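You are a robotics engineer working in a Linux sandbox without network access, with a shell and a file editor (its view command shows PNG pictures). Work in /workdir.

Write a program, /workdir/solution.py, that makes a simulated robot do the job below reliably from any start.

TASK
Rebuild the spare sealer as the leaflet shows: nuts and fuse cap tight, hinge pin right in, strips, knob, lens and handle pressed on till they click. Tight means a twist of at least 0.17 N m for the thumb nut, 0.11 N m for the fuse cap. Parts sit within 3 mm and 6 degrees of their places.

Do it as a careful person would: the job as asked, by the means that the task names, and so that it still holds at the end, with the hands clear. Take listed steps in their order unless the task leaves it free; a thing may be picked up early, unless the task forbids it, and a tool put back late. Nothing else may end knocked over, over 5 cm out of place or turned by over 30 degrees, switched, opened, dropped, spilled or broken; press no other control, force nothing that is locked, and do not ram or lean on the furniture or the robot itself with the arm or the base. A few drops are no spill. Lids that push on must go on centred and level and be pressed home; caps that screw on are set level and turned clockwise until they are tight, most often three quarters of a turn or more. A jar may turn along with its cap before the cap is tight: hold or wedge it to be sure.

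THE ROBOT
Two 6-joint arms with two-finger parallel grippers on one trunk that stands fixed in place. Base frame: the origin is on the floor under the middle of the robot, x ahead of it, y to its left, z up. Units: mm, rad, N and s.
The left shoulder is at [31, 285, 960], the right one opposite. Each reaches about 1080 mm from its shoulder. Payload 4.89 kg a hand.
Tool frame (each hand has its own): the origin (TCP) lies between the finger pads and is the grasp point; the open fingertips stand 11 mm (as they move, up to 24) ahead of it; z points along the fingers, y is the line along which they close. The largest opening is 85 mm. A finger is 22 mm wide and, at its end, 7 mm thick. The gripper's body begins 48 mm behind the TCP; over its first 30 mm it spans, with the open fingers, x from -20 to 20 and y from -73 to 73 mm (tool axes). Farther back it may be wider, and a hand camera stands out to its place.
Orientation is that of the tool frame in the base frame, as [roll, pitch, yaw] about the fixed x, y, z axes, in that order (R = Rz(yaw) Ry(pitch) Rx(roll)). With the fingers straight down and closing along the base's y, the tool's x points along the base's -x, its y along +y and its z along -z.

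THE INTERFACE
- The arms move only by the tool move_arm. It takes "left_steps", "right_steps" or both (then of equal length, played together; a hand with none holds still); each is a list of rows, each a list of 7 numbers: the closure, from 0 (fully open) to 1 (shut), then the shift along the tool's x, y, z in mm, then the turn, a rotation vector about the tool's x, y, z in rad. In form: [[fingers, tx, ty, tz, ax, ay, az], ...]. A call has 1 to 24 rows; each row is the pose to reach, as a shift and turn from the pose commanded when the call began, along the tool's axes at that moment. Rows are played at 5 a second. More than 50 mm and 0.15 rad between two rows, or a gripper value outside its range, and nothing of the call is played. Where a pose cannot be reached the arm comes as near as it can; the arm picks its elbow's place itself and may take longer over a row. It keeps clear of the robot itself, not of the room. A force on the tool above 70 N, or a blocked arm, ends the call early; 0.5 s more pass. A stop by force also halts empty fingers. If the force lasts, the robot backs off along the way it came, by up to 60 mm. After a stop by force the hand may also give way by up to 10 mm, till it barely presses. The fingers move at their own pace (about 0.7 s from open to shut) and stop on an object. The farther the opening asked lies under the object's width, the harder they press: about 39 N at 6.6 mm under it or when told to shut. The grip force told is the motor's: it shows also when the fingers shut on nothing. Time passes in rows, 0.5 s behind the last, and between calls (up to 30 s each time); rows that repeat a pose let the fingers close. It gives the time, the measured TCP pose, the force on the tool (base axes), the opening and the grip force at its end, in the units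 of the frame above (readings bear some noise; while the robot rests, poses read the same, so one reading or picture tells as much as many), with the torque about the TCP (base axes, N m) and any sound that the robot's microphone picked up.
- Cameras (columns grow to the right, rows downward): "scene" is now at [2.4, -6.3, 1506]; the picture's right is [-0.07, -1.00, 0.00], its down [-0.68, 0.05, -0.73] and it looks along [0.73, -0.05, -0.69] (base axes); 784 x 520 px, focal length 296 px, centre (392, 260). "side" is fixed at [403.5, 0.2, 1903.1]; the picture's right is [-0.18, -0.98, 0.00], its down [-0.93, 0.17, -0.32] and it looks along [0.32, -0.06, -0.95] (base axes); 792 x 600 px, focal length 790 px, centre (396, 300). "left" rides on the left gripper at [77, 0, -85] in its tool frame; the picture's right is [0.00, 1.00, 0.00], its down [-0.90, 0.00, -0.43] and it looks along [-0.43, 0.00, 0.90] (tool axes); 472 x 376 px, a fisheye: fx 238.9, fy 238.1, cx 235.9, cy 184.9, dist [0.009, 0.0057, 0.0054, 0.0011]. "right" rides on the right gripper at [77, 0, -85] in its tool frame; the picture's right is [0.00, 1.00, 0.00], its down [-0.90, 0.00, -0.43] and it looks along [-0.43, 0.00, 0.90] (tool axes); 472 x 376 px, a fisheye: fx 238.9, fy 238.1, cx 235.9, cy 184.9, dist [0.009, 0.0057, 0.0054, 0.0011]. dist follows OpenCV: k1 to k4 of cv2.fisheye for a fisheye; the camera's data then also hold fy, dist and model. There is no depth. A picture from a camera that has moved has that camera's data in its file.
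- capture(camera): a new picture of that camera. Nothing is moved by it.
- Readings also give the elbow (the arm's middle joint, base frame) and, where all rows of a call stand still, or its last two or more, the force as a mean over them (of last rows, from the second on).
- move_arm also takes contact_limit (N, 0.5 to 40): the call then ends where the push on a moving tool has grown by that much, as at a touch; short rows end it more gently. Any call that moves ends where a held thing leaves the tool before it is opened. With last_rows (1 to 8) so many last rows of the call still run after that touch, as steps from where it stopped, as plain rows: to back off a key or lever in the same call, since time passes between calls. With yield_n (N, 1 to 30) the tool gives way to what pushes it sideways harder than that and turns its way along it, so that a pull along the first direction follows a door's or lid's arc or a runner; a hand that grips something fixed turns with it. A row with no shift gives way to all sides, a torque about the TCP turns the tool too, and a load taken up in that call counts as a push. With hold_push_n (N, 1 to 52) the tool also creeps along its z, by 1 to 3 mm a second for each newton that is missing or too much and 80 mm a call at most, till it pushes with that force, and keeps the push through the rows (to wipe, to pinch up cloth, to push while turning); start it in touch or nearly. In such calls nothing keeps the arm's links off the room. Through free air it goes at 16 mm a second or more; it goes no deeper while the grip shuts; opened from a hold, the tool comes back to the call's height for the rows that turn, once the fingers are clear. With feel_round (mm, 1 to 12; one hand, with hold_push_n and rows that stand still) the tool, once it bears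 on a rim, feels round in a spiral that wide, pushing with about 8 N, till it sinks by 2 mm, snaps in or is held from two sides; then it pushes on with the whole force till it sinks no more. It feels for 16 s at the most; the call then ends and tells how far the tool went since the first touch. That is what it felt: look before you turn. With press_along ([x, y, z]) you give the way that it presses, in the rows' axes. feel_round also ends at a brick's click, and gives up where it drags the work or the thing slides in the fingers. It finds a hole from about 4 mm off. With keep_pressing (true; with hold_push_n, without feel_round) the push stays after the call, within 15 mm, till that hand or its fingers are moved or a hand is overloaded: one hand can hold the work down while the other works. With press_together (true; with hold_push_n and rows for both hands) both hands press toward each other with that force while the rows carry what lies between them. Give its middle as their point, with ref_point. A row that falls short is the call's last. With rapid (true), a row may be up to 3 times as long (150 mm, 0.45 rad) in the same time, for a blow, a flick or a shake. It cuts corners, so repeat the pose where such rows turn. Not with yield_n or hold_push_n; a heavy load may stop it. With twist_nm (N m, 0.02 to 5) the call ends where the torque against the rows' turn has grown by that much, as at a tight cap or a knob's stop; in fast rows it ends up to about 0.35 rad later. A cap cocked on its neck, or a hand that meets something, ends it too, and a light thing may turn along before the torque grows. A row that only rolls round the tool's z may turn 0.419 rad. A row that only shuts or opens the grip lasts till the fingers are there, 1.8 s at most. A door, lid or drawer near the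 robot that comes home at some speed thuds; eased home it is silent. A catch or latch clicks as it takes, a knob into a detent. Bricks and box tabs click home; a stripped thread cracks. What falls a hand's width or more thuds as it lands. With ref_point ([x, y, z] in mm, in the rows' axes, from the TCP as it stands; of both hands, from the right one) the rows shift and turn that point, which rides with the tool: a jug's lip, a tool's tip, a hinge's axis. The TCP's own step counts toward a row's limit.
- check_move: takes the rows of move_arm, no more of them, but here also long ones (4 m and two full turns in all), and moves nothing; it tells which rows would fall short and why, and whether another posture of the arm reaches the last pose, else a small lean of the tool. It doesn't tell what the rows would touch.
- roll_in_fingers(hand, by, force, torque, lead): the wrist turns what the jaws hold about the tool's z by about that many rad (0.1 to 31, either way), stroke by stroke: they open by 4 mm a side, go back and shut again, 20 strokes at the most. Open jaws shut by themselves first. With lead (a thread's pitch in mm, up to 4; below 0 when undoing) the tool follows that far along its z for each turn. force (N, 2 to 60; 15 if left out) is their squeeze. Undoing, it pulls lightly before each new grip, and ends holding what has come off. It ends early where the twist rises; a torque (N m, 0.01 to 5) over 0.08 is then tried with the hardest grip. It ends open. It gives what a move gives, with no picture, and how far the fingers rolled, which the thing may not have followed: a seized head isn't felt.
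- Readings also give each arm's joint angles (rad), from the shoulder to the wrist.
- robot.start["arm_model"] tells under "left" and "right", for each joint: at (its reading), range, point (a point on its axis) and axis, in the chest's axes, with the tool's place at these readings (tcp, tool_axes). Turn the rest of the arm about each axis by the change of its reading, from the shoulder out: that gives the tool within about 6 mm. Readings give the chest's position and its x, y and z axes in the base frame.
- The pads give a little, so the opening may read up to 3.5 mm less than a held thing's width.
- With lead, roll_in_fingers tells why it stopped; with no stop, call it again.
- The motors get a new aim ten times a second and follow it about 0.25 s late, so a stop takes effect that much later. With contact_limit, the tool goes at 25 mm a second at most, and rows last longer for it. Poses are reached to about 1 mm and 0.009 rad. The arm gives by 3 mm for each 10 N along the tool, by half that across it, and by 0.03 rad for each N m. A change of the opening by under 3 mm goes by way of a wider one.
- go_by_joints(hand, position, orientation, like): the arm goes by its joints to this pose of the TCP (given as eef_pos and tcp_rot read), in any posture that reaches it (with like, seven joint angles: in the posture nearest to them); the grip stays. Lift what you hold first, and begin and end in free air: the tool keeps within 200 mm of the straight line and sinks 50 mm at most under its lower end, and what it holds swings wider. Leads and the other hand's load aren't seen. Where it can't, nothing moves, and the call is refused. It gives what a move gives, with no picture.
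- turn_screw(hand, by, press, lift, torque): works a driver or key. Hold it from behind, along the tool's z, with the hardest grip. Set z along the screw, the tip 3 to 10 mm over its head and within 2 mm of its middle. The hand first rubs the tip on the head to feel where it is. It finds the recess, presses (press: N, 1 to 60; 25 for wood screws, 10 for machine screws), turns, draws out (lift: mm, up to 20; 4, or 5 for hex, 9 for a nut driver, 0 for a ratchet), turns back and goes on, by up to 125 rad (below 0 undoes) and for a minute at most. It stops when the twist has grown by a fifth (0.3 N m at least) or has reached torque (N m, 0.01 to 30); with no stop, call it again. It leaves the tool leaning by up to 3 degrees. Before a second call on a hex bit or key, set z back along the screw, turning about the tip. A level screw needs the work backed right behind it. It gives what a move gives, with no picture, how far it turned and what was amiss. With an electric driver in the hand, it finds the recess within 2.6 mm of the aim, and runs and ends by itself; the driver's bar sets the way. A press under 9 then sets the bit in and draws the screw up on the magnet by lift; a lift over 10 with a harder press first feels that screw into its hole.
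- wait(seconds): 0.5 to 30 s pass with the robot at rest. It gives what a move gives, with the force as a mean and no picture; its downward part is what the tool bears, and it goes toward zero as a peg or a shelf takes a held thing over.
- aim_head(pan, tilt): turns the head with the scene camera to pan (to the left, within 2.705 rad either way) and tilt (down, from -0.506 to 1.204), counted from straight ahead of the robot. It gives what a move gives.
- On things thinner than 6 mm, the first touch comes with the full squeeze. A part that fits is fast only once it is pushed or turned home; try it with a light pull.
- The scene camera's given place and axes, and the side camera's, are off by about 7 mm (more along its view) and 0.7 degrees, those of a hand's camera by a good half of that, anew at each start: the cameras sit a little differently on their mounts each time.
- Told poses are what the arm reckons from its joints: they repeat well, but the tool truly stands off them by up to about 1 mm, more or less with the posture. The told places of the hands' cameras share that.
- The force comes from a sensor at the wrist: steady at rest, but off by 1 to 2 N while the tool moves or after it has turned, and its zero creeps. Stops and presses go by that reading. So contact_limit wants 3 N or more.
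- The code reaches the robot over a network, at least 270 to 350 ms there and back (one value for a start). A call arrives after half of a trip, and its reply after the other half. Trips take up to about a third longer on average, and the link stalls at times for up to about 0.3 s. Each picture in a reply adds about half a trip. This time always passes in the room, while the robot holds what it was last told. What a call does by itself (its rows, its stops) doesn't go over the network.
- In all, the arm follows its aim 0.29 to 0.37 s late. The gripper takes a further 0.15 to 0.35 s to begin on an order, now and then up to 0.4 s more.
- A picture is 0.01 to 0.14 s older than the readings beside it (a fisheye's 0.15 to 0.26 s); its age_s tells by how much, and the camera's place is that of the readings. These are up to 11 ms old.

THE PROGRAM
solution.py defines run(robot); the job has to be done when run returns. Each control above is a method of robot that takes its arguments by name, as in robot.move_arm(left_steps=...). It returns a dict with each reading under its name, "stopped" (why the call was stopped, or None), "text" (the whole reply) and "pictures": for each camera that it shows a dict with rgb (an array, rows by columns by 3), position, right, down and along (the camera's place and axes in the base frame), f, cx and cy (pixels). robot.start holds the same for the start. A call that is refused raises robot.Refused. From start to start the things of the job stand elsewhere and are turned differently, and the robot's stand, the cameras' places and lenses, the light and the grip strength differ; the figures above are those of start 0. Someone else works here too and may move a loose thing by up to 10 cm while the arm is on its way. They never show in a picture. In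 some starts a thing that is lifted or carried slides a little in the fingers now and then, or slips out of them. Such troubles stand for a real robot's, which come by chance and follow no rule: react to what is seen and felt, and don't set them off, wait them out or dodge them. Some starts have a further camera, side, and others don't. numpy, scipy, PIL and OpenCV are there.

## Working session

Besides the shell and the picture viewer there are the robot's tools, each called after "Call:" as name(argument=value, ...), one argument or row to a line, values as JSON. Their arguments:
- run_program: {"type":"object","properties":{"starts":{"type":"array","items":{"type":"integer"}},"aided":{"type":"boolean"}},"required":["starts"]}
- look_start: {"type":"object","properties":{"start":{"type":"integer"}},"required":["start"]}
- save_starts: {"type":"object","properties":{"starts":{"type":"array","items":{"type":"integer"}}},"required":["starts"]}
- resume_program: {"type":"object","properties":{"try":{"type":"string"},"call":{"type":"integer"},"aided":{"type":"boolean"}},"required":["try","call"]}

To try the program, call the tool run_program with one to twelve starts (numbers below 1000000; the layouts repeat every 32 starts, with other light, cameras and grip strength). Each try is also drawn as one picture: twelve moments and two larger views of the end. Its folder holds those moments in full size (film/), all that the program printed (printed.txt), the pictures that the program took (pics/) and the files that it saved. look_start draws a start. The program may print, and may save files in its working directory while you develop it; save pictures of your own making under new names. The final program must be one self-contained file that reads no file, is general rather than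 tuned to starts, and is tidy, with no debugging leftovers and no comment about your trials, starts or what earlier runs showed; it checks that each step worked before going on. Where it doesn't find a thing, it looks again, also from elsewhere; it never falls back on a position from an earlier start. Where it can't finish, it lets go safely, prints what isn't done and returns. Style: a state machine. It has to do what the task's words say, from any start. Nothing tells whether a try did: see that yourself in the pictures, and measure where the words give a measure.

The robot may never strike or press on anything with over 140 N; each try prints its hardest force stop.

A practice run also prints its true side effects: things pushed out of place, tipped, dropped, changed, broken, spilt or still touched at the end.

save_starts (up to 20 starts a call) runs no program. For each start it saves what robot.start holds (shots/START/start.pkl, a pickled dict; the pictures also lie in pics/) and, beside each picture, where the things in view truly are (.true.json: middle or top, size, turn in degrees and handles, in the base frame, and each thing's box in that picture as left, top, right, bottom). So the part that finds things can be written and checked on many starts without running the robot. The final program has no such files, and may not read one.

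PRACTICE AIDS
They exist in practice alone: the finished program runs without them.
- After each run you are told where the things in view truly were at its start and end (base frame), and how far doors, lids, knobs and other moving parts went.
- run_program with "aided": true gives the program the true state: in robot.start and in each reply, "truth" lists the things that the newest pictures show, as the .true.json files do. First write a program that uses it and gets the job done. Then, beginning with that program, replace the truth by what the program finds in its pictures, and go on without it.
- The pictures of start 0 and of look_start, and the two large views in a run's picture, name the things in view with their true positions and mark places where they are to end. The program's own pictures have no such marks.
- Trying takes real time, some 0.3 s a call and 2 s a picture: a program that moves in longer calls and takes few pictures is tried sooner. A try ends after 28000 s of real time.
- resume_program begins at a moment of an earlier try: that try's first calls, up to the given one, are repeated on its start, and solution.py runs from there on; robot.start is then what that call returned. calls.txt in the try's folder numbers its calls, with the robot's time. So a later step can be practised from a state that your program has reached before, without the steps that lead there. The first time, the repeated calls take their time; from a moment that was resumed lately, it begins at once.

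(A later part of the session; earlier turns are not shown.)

View /workdir/v/a.png

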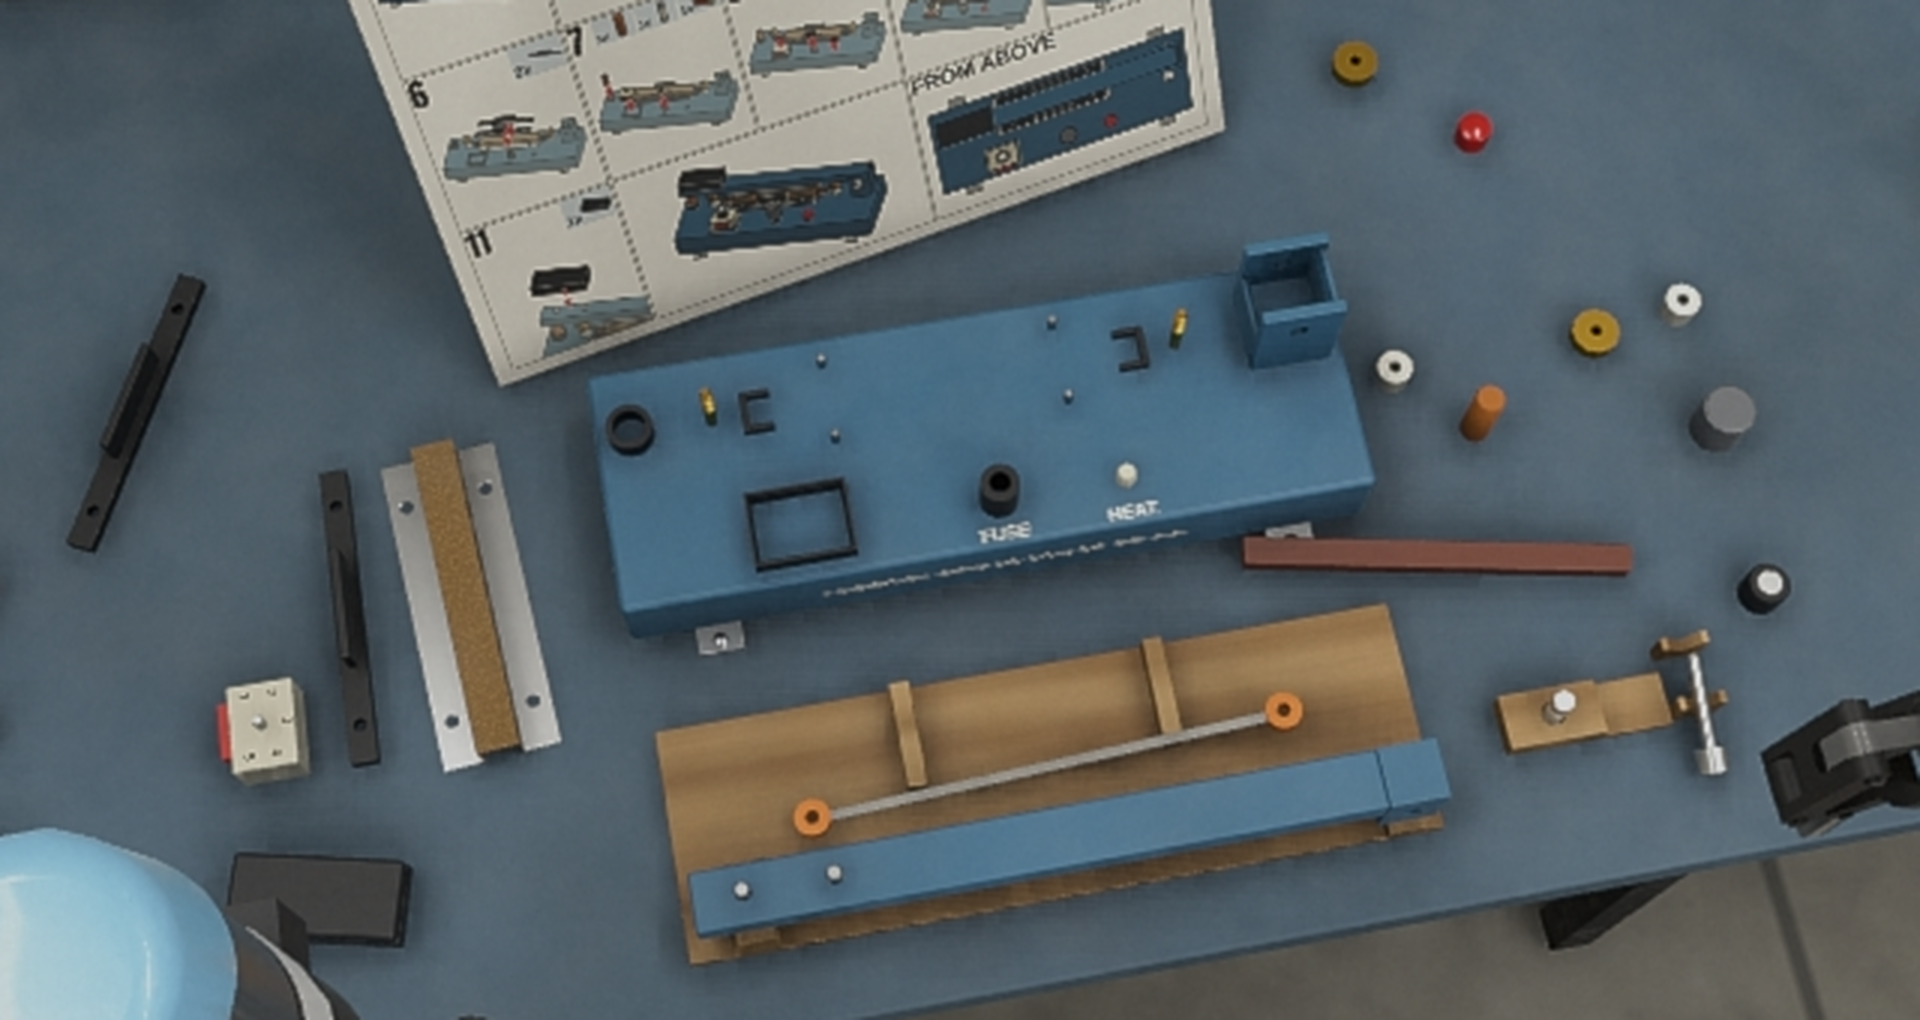

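View /workdir/v/b.png

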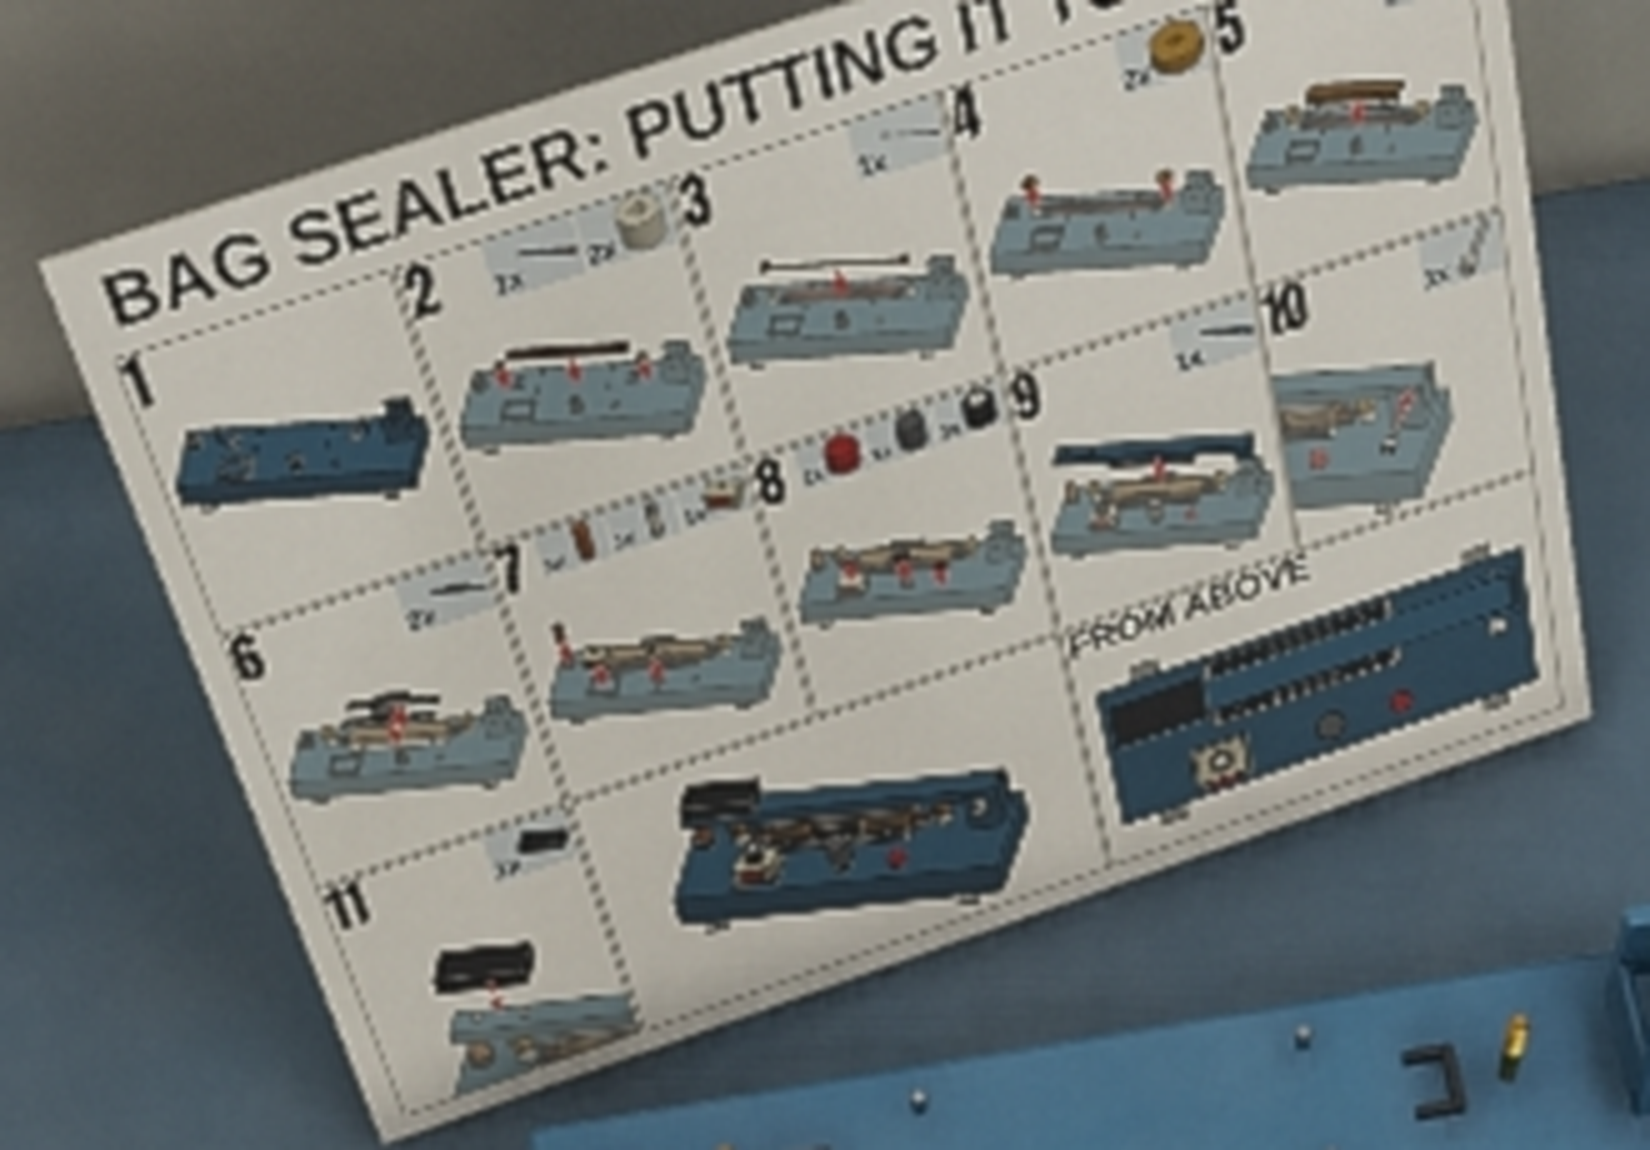

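```bash
cd /workdir; cat > /tmp/b.py <<'E'
import pickle,numpy as np,cv2
def proj(c,P):
    d=P-c['position']; x=d@c['right'];y=d@c['down'];z=d@c['along']
    return c['cx']+c['f']*x/z, c['cy']+c['f']*y/z
ims=[]
import json,glob
for s in range(32):
    d=pickle.load(open(f'shots/{s}/start.pkl','rb'))
    c=d['pictures']['side']
    th=[t for f in glob.glob(f'shots/{s}/pics/*.true.json') for t in json.load(open(f))['things'] if t['name']=='spare sealer arm']
    y0=th[0]['centre'][1]
    X,Y=np.meshgrid(np.arange(1200,520,-1.25),np.arange(y0+600,y0-600,-1.25),indexing='ij')
    u,v=proj(c,np.stack([X,Y,np.full_like(X,755)],-1))
    im=cv2.remap(c['rgb'],u.astype('f4'),v.astype('f4'),cv2.INTER_CUBIC)
    cv2.putText(im,str(s),(10,40),0,1.2,(255,255,0),2)
    ims.append(im)
for k in range(8):
    a=ims[4*k:4*k+4]
    cv2.imwrite(f'v/lay{k}.png',np.vstack([np.hstack(a[:2]),np.hstack(a[2:])])[...,::-1])
E
python3 /tmp/b.py
```

```text
(no output)
```

View /workdir/v/lay0.png

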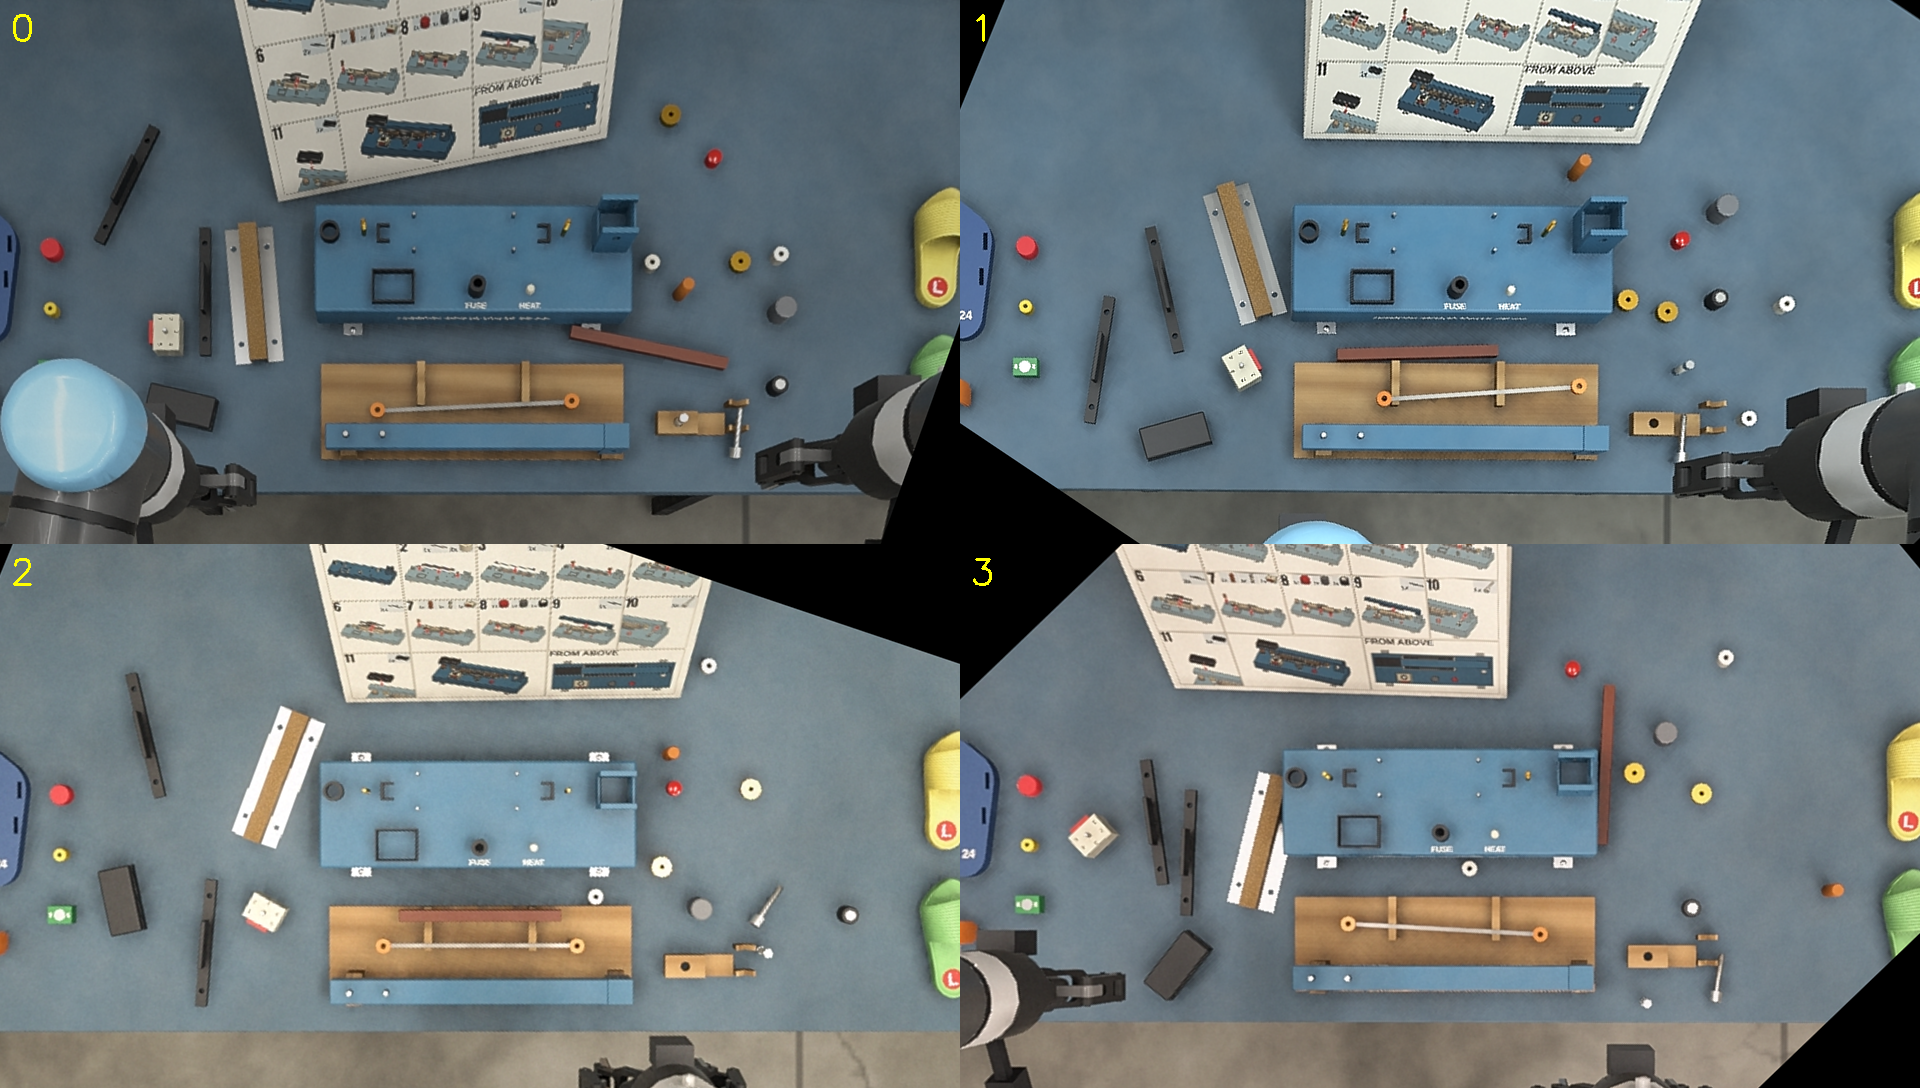

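View /workdir/v/lay1.png

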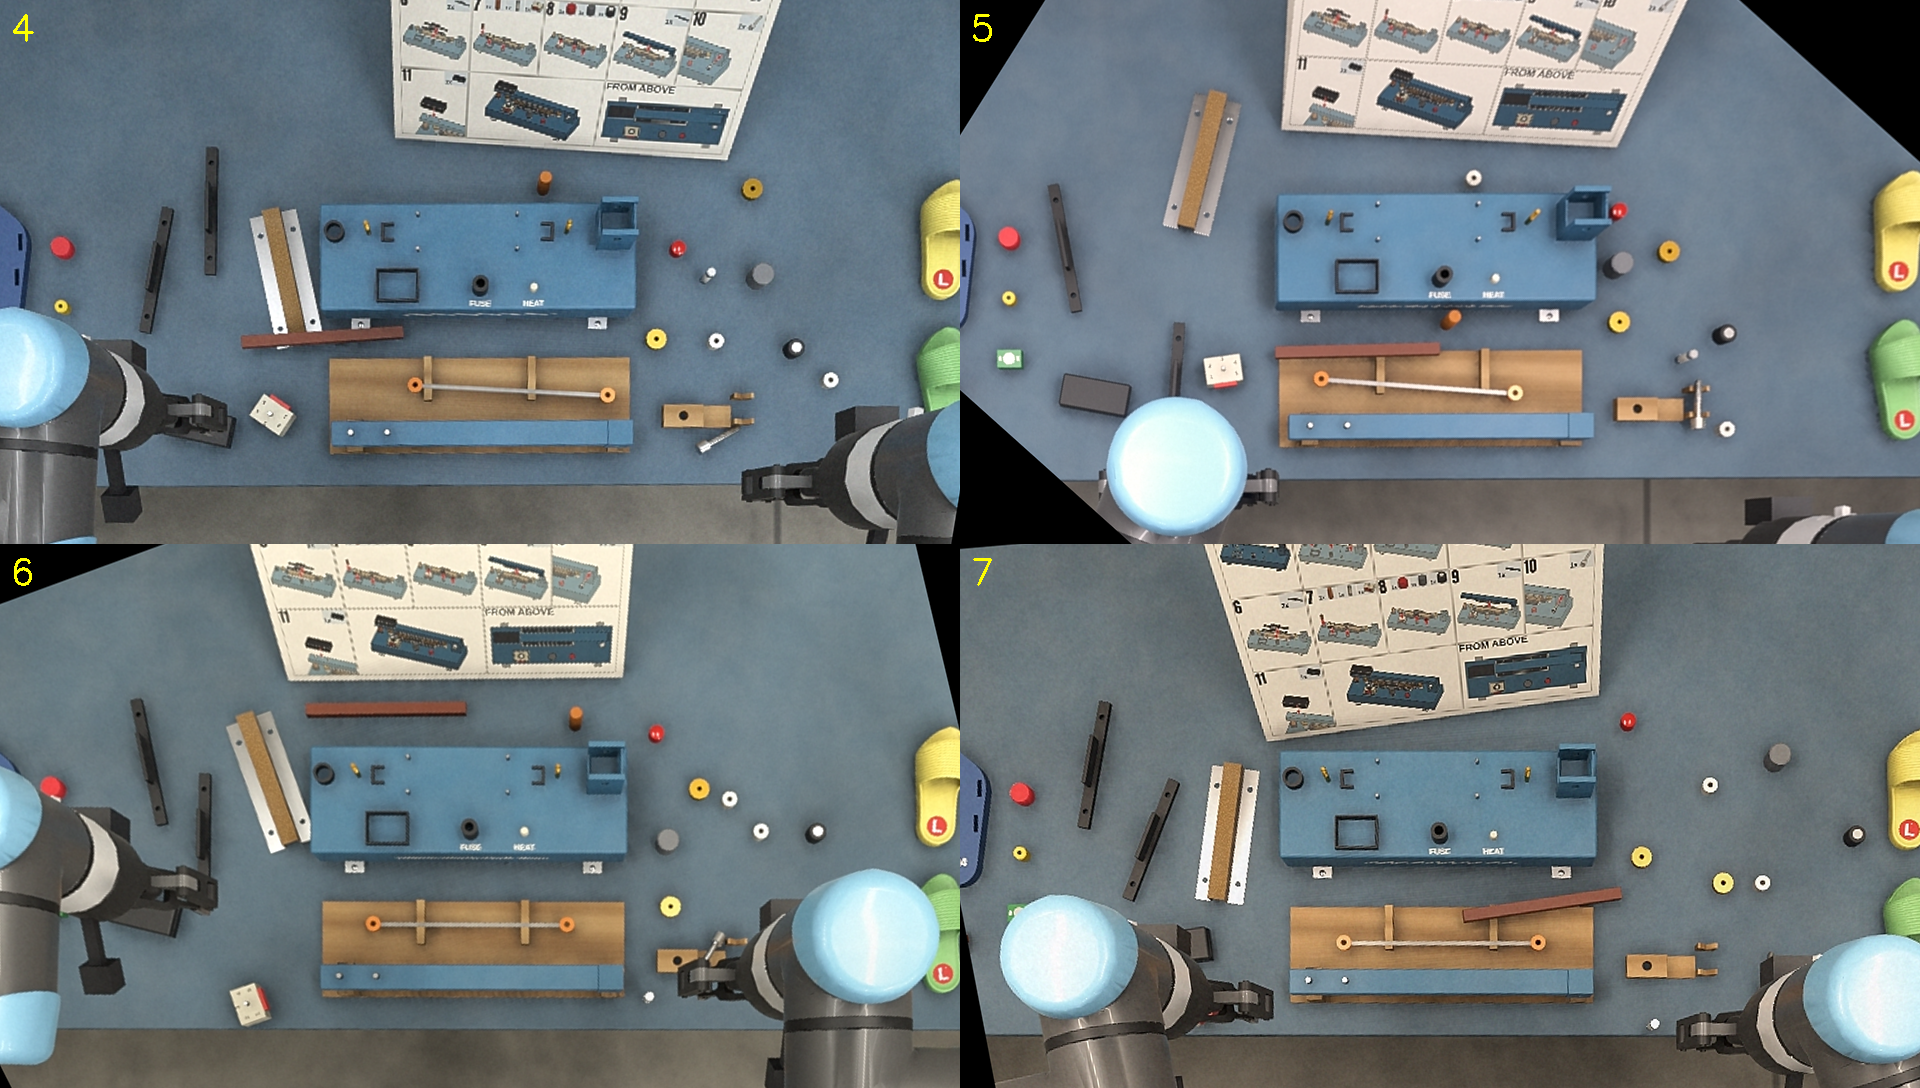

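View /workdir/v/lay2.png

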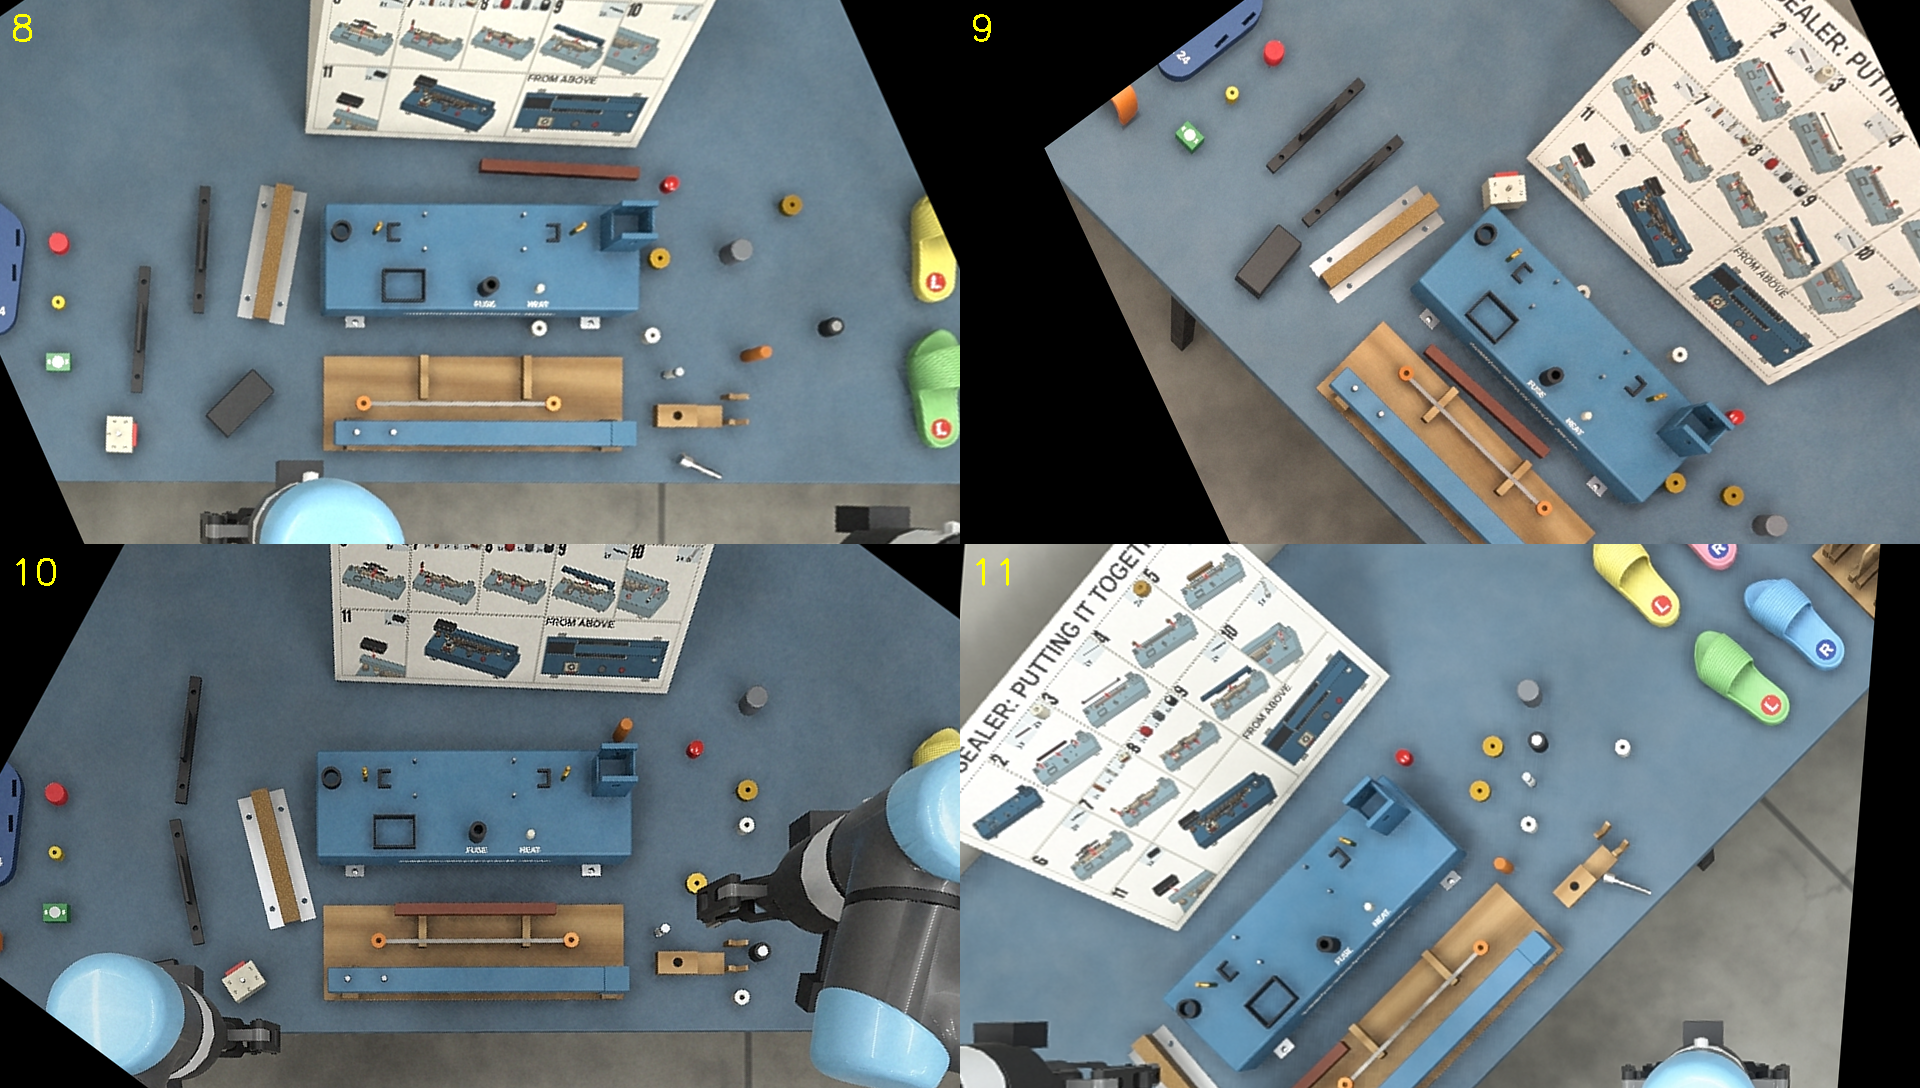

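```bash
cd /workdir; cat > /tmp/b.py <<'E'
import pickle,numpy as np,cv2
def proj(c,P):
    d=P-c['position']; x=d@c['right'];y=d@c['down'];z=d@c['along']
    return c['cx']+c['f']*x/z, c['cy']+c['f']*y/z
ims=[]
import json,glob
rows={}
for s in range(32):
    d=pickle.load(open(f'shots/{s}/start.pkl','rb'))
    c=d['pictures']['side']
    al={(t['name'],tuple(t['centre'])):t for f in glob.glob(f'shots/{s}/pics/*.true.json') for t in json.load(open(f))['things']}
    th=[t for t in al.values() if t['name']=='spare sealer arm']
    x0,y0=th[0]['centre'][:2]; a=np.radians(th[0]['yaw']+90)
    print(s,th[0]['centre'],th[0]['yaw'],len(al),'side',c['position'],c['f'],c['rgb'].shape,'scene',d['pictures']['scene']['f'],d['pictures']['left']['f'],d['pictures']['right']['f'],d['pictures']['right']['cx'],d['head pan, tilt'])
    for t in al.values():
        dx,dy=t['centre'][0]-x0,t['centre'][1]-y0
        rows.setdefault(t['name'],[]).append((s,round(dx*np.cos(a)+dy*np.sin(a)),round(-dx*np.sin(a)+dy*np.cos(a)),t['centre'][2]-740,round((t['yaw']-np.degrees(a)+180)%360-180),t['tilt']))
    A,B=np.meshgrid(np.arange(480,-90,-1.75),np.arange(560,-560,-1.75),indexing='ij')
    X=x0+A*np.cos(a)-B*np.sin(a);Y=y0+A*np.sin(a)+B*np.cos(a)
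    u,v=proj(c,np.stack([X,Y,np.full_like(X,755)],-1))
    im=cv2.remap(c['rgb'],u.astype('f4'),v.astype('f4'),cv2.INTER_CUBIC)
    cv2.putText(im,str(s),(10,30),0,1.0,(255,255,0),2)
    ims.append(im)
a=ims[9:10]+ims[11:22]
cv2.imwrite(f'v/lay0.png',np.vstack([np.hstack(a[3*i:3*i+3]) for i in range(4)])[...,::-1])
a=ims[22:]+ims[:2]
cv2.imwrite(f'v/lay1.png',np.vstack([np.hstack(a[3*i:3*i+3]) for i in range(4)])[...,::-1])
for k in ['hinge pin','insulating bar','heating element']: print(k,rows[k])
for k,r in rows.items():
    r=np.array(r); print(k,len(r),r.min(0)[1:],r.max(0)[1:])
E
python3 /tmp/b.py
```

```text
0 [650.0, -112.0, 776.0] -90.0 16 side [4.0350e+02 2.0000e-01 1.9031e+03] 789.7 (600, 792, 3) scene 295.5 238.9 238.9 235.9 [-0.072, 0.754]
1 [650.0, -162.0, 776.0] -90.0 16 side [ 479.    77.9 1819.6] 694.8 (600, 792, 3) scene 354.9 238.9 238.9 235.9 [-0.126, 0.752]
2 [650.0, -112.0, 776.0] -90.0 16 side [ 859.2 -125.2 1951.5] 687.2 (600, 792, 3) scene 307.1 238.9 238.9 235.9 [-0.291, 0.585]
3 [650.0, -62.0, 776.0] -90.0 16 side [ 726.7 -160.1 1909.3] 676.4 (600, 792, 3) scene 330.2 238.9 238.9 235.9 [-0.11, 0.735]
4 [650.0, -62.0, 776.0] -90.0 16 side [ 513.7  -30.1 1894.7] 718.7 (600, 792, 3) scene 362.6 238.9 238.9 235.9 [-0.075, 0.75]
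5 [650.0, -211.0, 776.0] -90.0 16 side [ 509.7   67.6 1858.3] 742.0 (600, 792, 3) scene 359.7 238.9 238.9 235.9 [-0.169, 0.761]
6 [650.0, -12.0, 776.0] -90.0 16 side [ 519.9 -100.7 1905.3] 734.5 (600, 792, 3) scene 354.0 238.9 238.9 235.9 [0.023, 0.752]
7 [650.0, 188.0, 776.0] -90.0 16 side [ 470.4  130.1 1966. ] 787.5 (600, 792, 3) scene 363.5 238.9 238.9 235.9 [0.188, 0.792]
8 [650.0, -161.0, 776.0] -90.0 16 side [ 585.9  176.1 1820.6] 623.4 (600, 792, 3) scene 370.7 238.9 238.9 235.9 [-0.173, 0.801]
9 [593.0, -326.0, 776.0] -135.0 16 side [ 537.7   10.6 1829.4] 799.3 (600, 792, 3) scene 337.8 238.9 238.9 235.9 [-0.422, 0.796]
10 [650.0, -212.0, 776.0] -90.0 16 side [ 503.5 -102.2 1906. ] 696.2 (600, 792, 3) scene 333.6 238.9 238.9 235.9 [-0.258, 0.796]
11 [574.0, 345.0, 776.0] -45.0 16 side [ 635.5   -5.9 1858.3] 646.8 (600, 792, 3) scene 372.3 238.9 238.9 235.9 [0.546, 0.794]
12 [650.0, -12.0, 776.0] -90.0 16 side [ 313.6   -2.1 1876.5] 824.2 (600, 792, 3) scene 342.1 238.9 238.9 235.9 [-0.012, 0.749]
13 [574.0, 346.0, 776.0] -45.0 16 side [ 537.2  159.6 1902.8] 726.8 (600, 792, 3) scene 366.3 238.9 238.9 235.9 [0.604, 0.754]
14 [650.0, -62.0, 776.0] -90.0 16 side [ 420.3  -18.9 1835.1] 727.3 (600, 792, 3) scene 344.4 238.9 238.9 235.9 [0.028, 0.747]
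15 [650.0, -112.0, 776.0] -90.0 16 side [3.7030e+02 9.0000e-01 1.9122e+03] 790.4 (600, 792, 3) scene 371.8 238.9 238.9 235.9 [-0.045, 0.641]
16 [650.0, -112.0, 776.0] -90.0 16 side [ 508.5 -153.8 1890.1] 764.7 (600, 792, 3) scene 347.7 238.9 238.9 235.9 [-0.145, 0.768]
17 [650.0, -12.0, 776.0] -90.0 16 side [3.922e+02 4.000e-01 1.879e+03] 741.5 (600, 792, 3) scene 371.1 238.9 238.9 235.9 [0.134, 0.609]
18 [650.0, -112.0, 776.0] -90.0 16 side [ 464.8   64.1 1889.4] 816.1 (600, 792, 3) scene 363.4 238.9 238.9 235.9 [-0.037, 0.773]
19 [650.0, -62.0, 776.0] -90.0 16 side [ 521.2  102.1 1885. ] 732.7 (600, 792, 3) scene 314.2 238.9 238.9 235.9 [-0.044, 0.742]
20 [650.0, -62.0, 776.0] -90.0 16 side [ 608.1   90.6 1918.2] 749.7 (600, 792, 3) scene 293.6 238.9 238.9 235.9 [-0.051, 0.749]
21 [650.0, -11.0, 776.0] -90.0 16 side [ 533.7  260.  1888.2] 708.4 (600, 792, 3) scene 294.2 238.9 238.9 235.9 [-0.073, 0.675]
22 [650.0, 188.0, 776.0] -90.0 16 side [ 438.3  278.6 1942.3] 730.7 (600, 792, 3) scene 308.1 238.9 238.9 235.9 [0.091, 0.745]
23 [650.0, -12.0, 776.0] -90.0 16 side [ 429.9 -252.6 1909.3] 773.1 (600, 792, 3) scene 292.7 238.9 238.9 235.9 [0.017, 0.777]
24 [819.0, -433.0, 766.0] 179.0 16 side [ 532.4   71.9 1892.6] 734.7 (600, 792, 3) scene 312.9 238.9 238.9 235.9 [-0.003, 0.744]
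25 [650.0, -162.0, 776.0] -90.0 16 side [ 512.4   16.7 1882.1] 714.7 (600, 792, 3) scene 319.1 238.9 238.9 235.9 [-0.197, 0.749]
26 [778.0, -69.0, 766.0] -88.0 16 side [ 486.3   43.  1959.3] 670.7 (600, 792, 3) scene 379.1 238.9 238.9 235.9 [-0.033, 0.761]
27 [650.0, -12.0, 776.0] -90.0 16 side [ 524.8  339.8 1936. ] 787.2 (600, 792, 3) scene 369.7 238.9 238.9 235.9 [0.038, 0.77]
28 [650.0, -161.0, 776.0] -90.0 16 side [ 471.3  -75.6 1904. ] 685.8 (600, 792, 3) scene 329.9 238.9 238.9 235.9 [-0.168, 0.768]
29 [650.0, -111.0, 776.0] -90.0 16 side [ 446.9   -3.5 1932.4] 662.9 (600, 792, 3) scene 340.5 238.9 238.9 235.9 [-0.119, 0.77]
30 [650.0, -12.0, 776.0] -90.0 16 side [ 572.   343.6 1843.4] 593.2 (600, 792, 3) scene 359.2 238.9 238.9 235.9 [-0.035, 0.763]
31 [650.0, -12.0, 776.0] -90.0 16 side [ 442.1 -285.7 1866.4] 731.3 (600, 792, 3) scene 313.7 238.9 238.9 235.9 [-0.047, 0.791]
hinge pin [(0, 11, -328, 16.0, -87, 19), (1, 6, -292, 9.0, -93, 11), (2, 100, -359, 6.0, -128, 12), (3, -3, -344, 6.0, -101, 12), (4, -4, -300, 6.0, -153, 12), (5, 29, -329, 17.0, -90, 0), (6, 33, -294, 13.0, 58, 11), (7, 14, -405, 6.0, -104, 12), (8, -41, -288, 6.0, 164, 55), (9, 148, -305, 6.0, 173, 12), (10, 175, -436, 6.0, 163, 12), (11, -20, -301, 6.0, 92, 79), (12, 49, -422, 6.0, -178, 12), (13, 50, -303, 9.0, 86, 2), (14, 130, -296, 6.0, 32, 12), (15, 137, -257, 6.0, -87, 12), (16, 58, -372, 6.0, -57, 12), (17, -25, -266, 6.0, 11, 12), (18, -3, -376, 6.0, -172, 12), (19, 29, -328, 17.0, -90, 0), (20, -27, -320, 6.0, -7, 34), (21, 29, -329, 17.0, -90, 0), (22, 21, -300, 9.0, -75, 11), (23, 191, -347, 6.0, -66, 12), (24, -83, -188, 6.0, 41, 12), (25, 37, -403, 6.0, -180, 12), (26, -52, -241, 6.0, -82, 12), (27, 21, -401, 6.0, -78, 12), (28, -31, -292, 6.0, 167, 12), (29, 29, -329, 17.0,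 -90, 0), (30, 24, -292, 9.0, -66, 79), (31, 11, -298, 9.0, -106, 12)]
insulating bar [(0, 119, -219, 9.0, -101, 86), (1, 112, 39, 7.0, -88, 0), (2, 90, 2, 25.0, -90, 0), (3, 266, -202, 7.0, 177, 90), (4, 123, 197, 21.0, 95, 8), (5, 96, 97, 22.0, -90, 6), (6, 340, 111, 7.0, 91, 0), (7, 99, -124, 18.0, 100, 7), (8, 336, -106, 7.0, 87, 0), (9, 119, 27, 7.0, -87, 0), (10, 90, 2, 25.0, -90, 0), (11, 91, 190, 13.0, 89, 0), (12, 176, 214, 7.0, -175, 0), (13, 113, 113, 19.0, 74, 7), (14, 117, 109, 7.0, 92, 0), (15, 90, 2, 25.0, -90, 0), (16, 123, -180, 7.0, -81, 0), (17, 90, 2, 25.0, -90, 0), (18, 90, 2, 25.0, -90, 0), (19, 130, 165, 8.0, -95, 75), (20, 123, 138, 7.0, 87, 90), (21, 298, -11, 7.0, 88, 0), (22, 90, 2, 25.0, -90, 0), (23, 114, -125, 7.0, 93, 90), (24, -387, -56, 7.0, 0, 0), (25, 214, 306, 8.0, 4, 93), (26, 201, -14, 7.0, 95, 0), (27, 90, 2, 25.0, -90, 0), (28, 90, 1, 25.0, -90, 0), (29, 90, 1, 25.0, -90, 0), (30, 90, 2, 25.0, -90, 0), (31, 90, 2, 25.0, -90, 0)]
heating element [(0, 44, 1, 17.0, -88, 4), (1, 60, -38, 21.0, -86, 0), (2, 52, 2, 21.0, -90, 0), (3, 59, 1, 21.0, -93, 0), (4, 56, -38, 21.0, -93, 0), (5, 53, 21, 21.0, -94, 0), (6, 69, 4, 21.0, -90, 0), (7, 52, 2, 21.0, -90, 0), (8, 40, 21, 9.0, -90, 0), (9, 69, 4, 21.0, -89, 0), (10, 52, 2, 21.0, -90, 0), (11, 52, 1, 21.0, -90, 0), (12, 72, -2, 21.0, -90, 0), (13, 49, -1, 21.0, -91, 0), (14, 62, -17, 21.0, -87, 0), (15, 52, 2, 21.0, -90, 0), (16, 50, 6, 21.0, -94, 0), (17, 51, 38, 21.0, -91, 0), (18, 52, 2, 21.0, -90, 0), (19, 49, 0, 21.0, -87, 0), (20, 61, 0, 21.0, -90, 0), (21, 57, 18, 21.0, -89, 0), (22, 52, 21, 21.0, -88, 0), (23, 64, 35, 21.0, -94, 0), (24, -419, -129, 17.0, 8, 4), (25, 52, 2, 21.0, -90, 0), (26, -97, 65, 9.0, -91, 0), (27, 52, 2, 21.0, -90, 0), (28, 52, 1, 21.0, -90, 0), (29, 52, 1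, 21.0, -90, 0), (30, 52, 2, 21.0, -90, 0), (31, 52, 2, 21.0, -90, 0)]
ceramic bush 64 [-167. -464.    7. -180.    0.] [400. 131.   7. 179.   0.]
insulating bar 32 [-387. -219.    7. -175.    0.] [340. 306.  25. 177.  93.]
heating element 32 [-419. -129.    9.  -94.    0.] [72. 65. 21.  8.  4.]
glass cloth cover 32 [-674.   28.    9. -176.    0.] [335. 326.   9. 178.   0.]
timer module 32 [-717. -173.   17. -180.    0.] [322. 471.  17. 140.   0.]
cartridge fuse 32 [-169. -351.   19. -177.    0.] [198. -69.  19. 179.   0.]
rubber buffer 32 [ -93. -483.   21. -156.    0.] [353.  61.  21. 170.   0.]
spare sealer arm 32 [  0.   0.  26. -90.   0.] [  0.   0.  36. -90.   0.]
hinge pin 32 [ -83. -436.    6. -180.    0.] [ 191. -188.   17.  173.   79.]
thumb nut 64 [-179. -399.    6. -162.    0.] [410. -10.   6. 176.   0.]
clamp strip 64 [-897.  -93.   13. -179.    0.] [371. 492.  13. 178.   0.]
timer knob 32 [ -95. -514.    9. -152.    0.] [ 262. -107.    9.  157.    0.]
fuse cap 32 [-159. -501.   14. -151.    0.] [353.  43.  14. 173.   0.]
```

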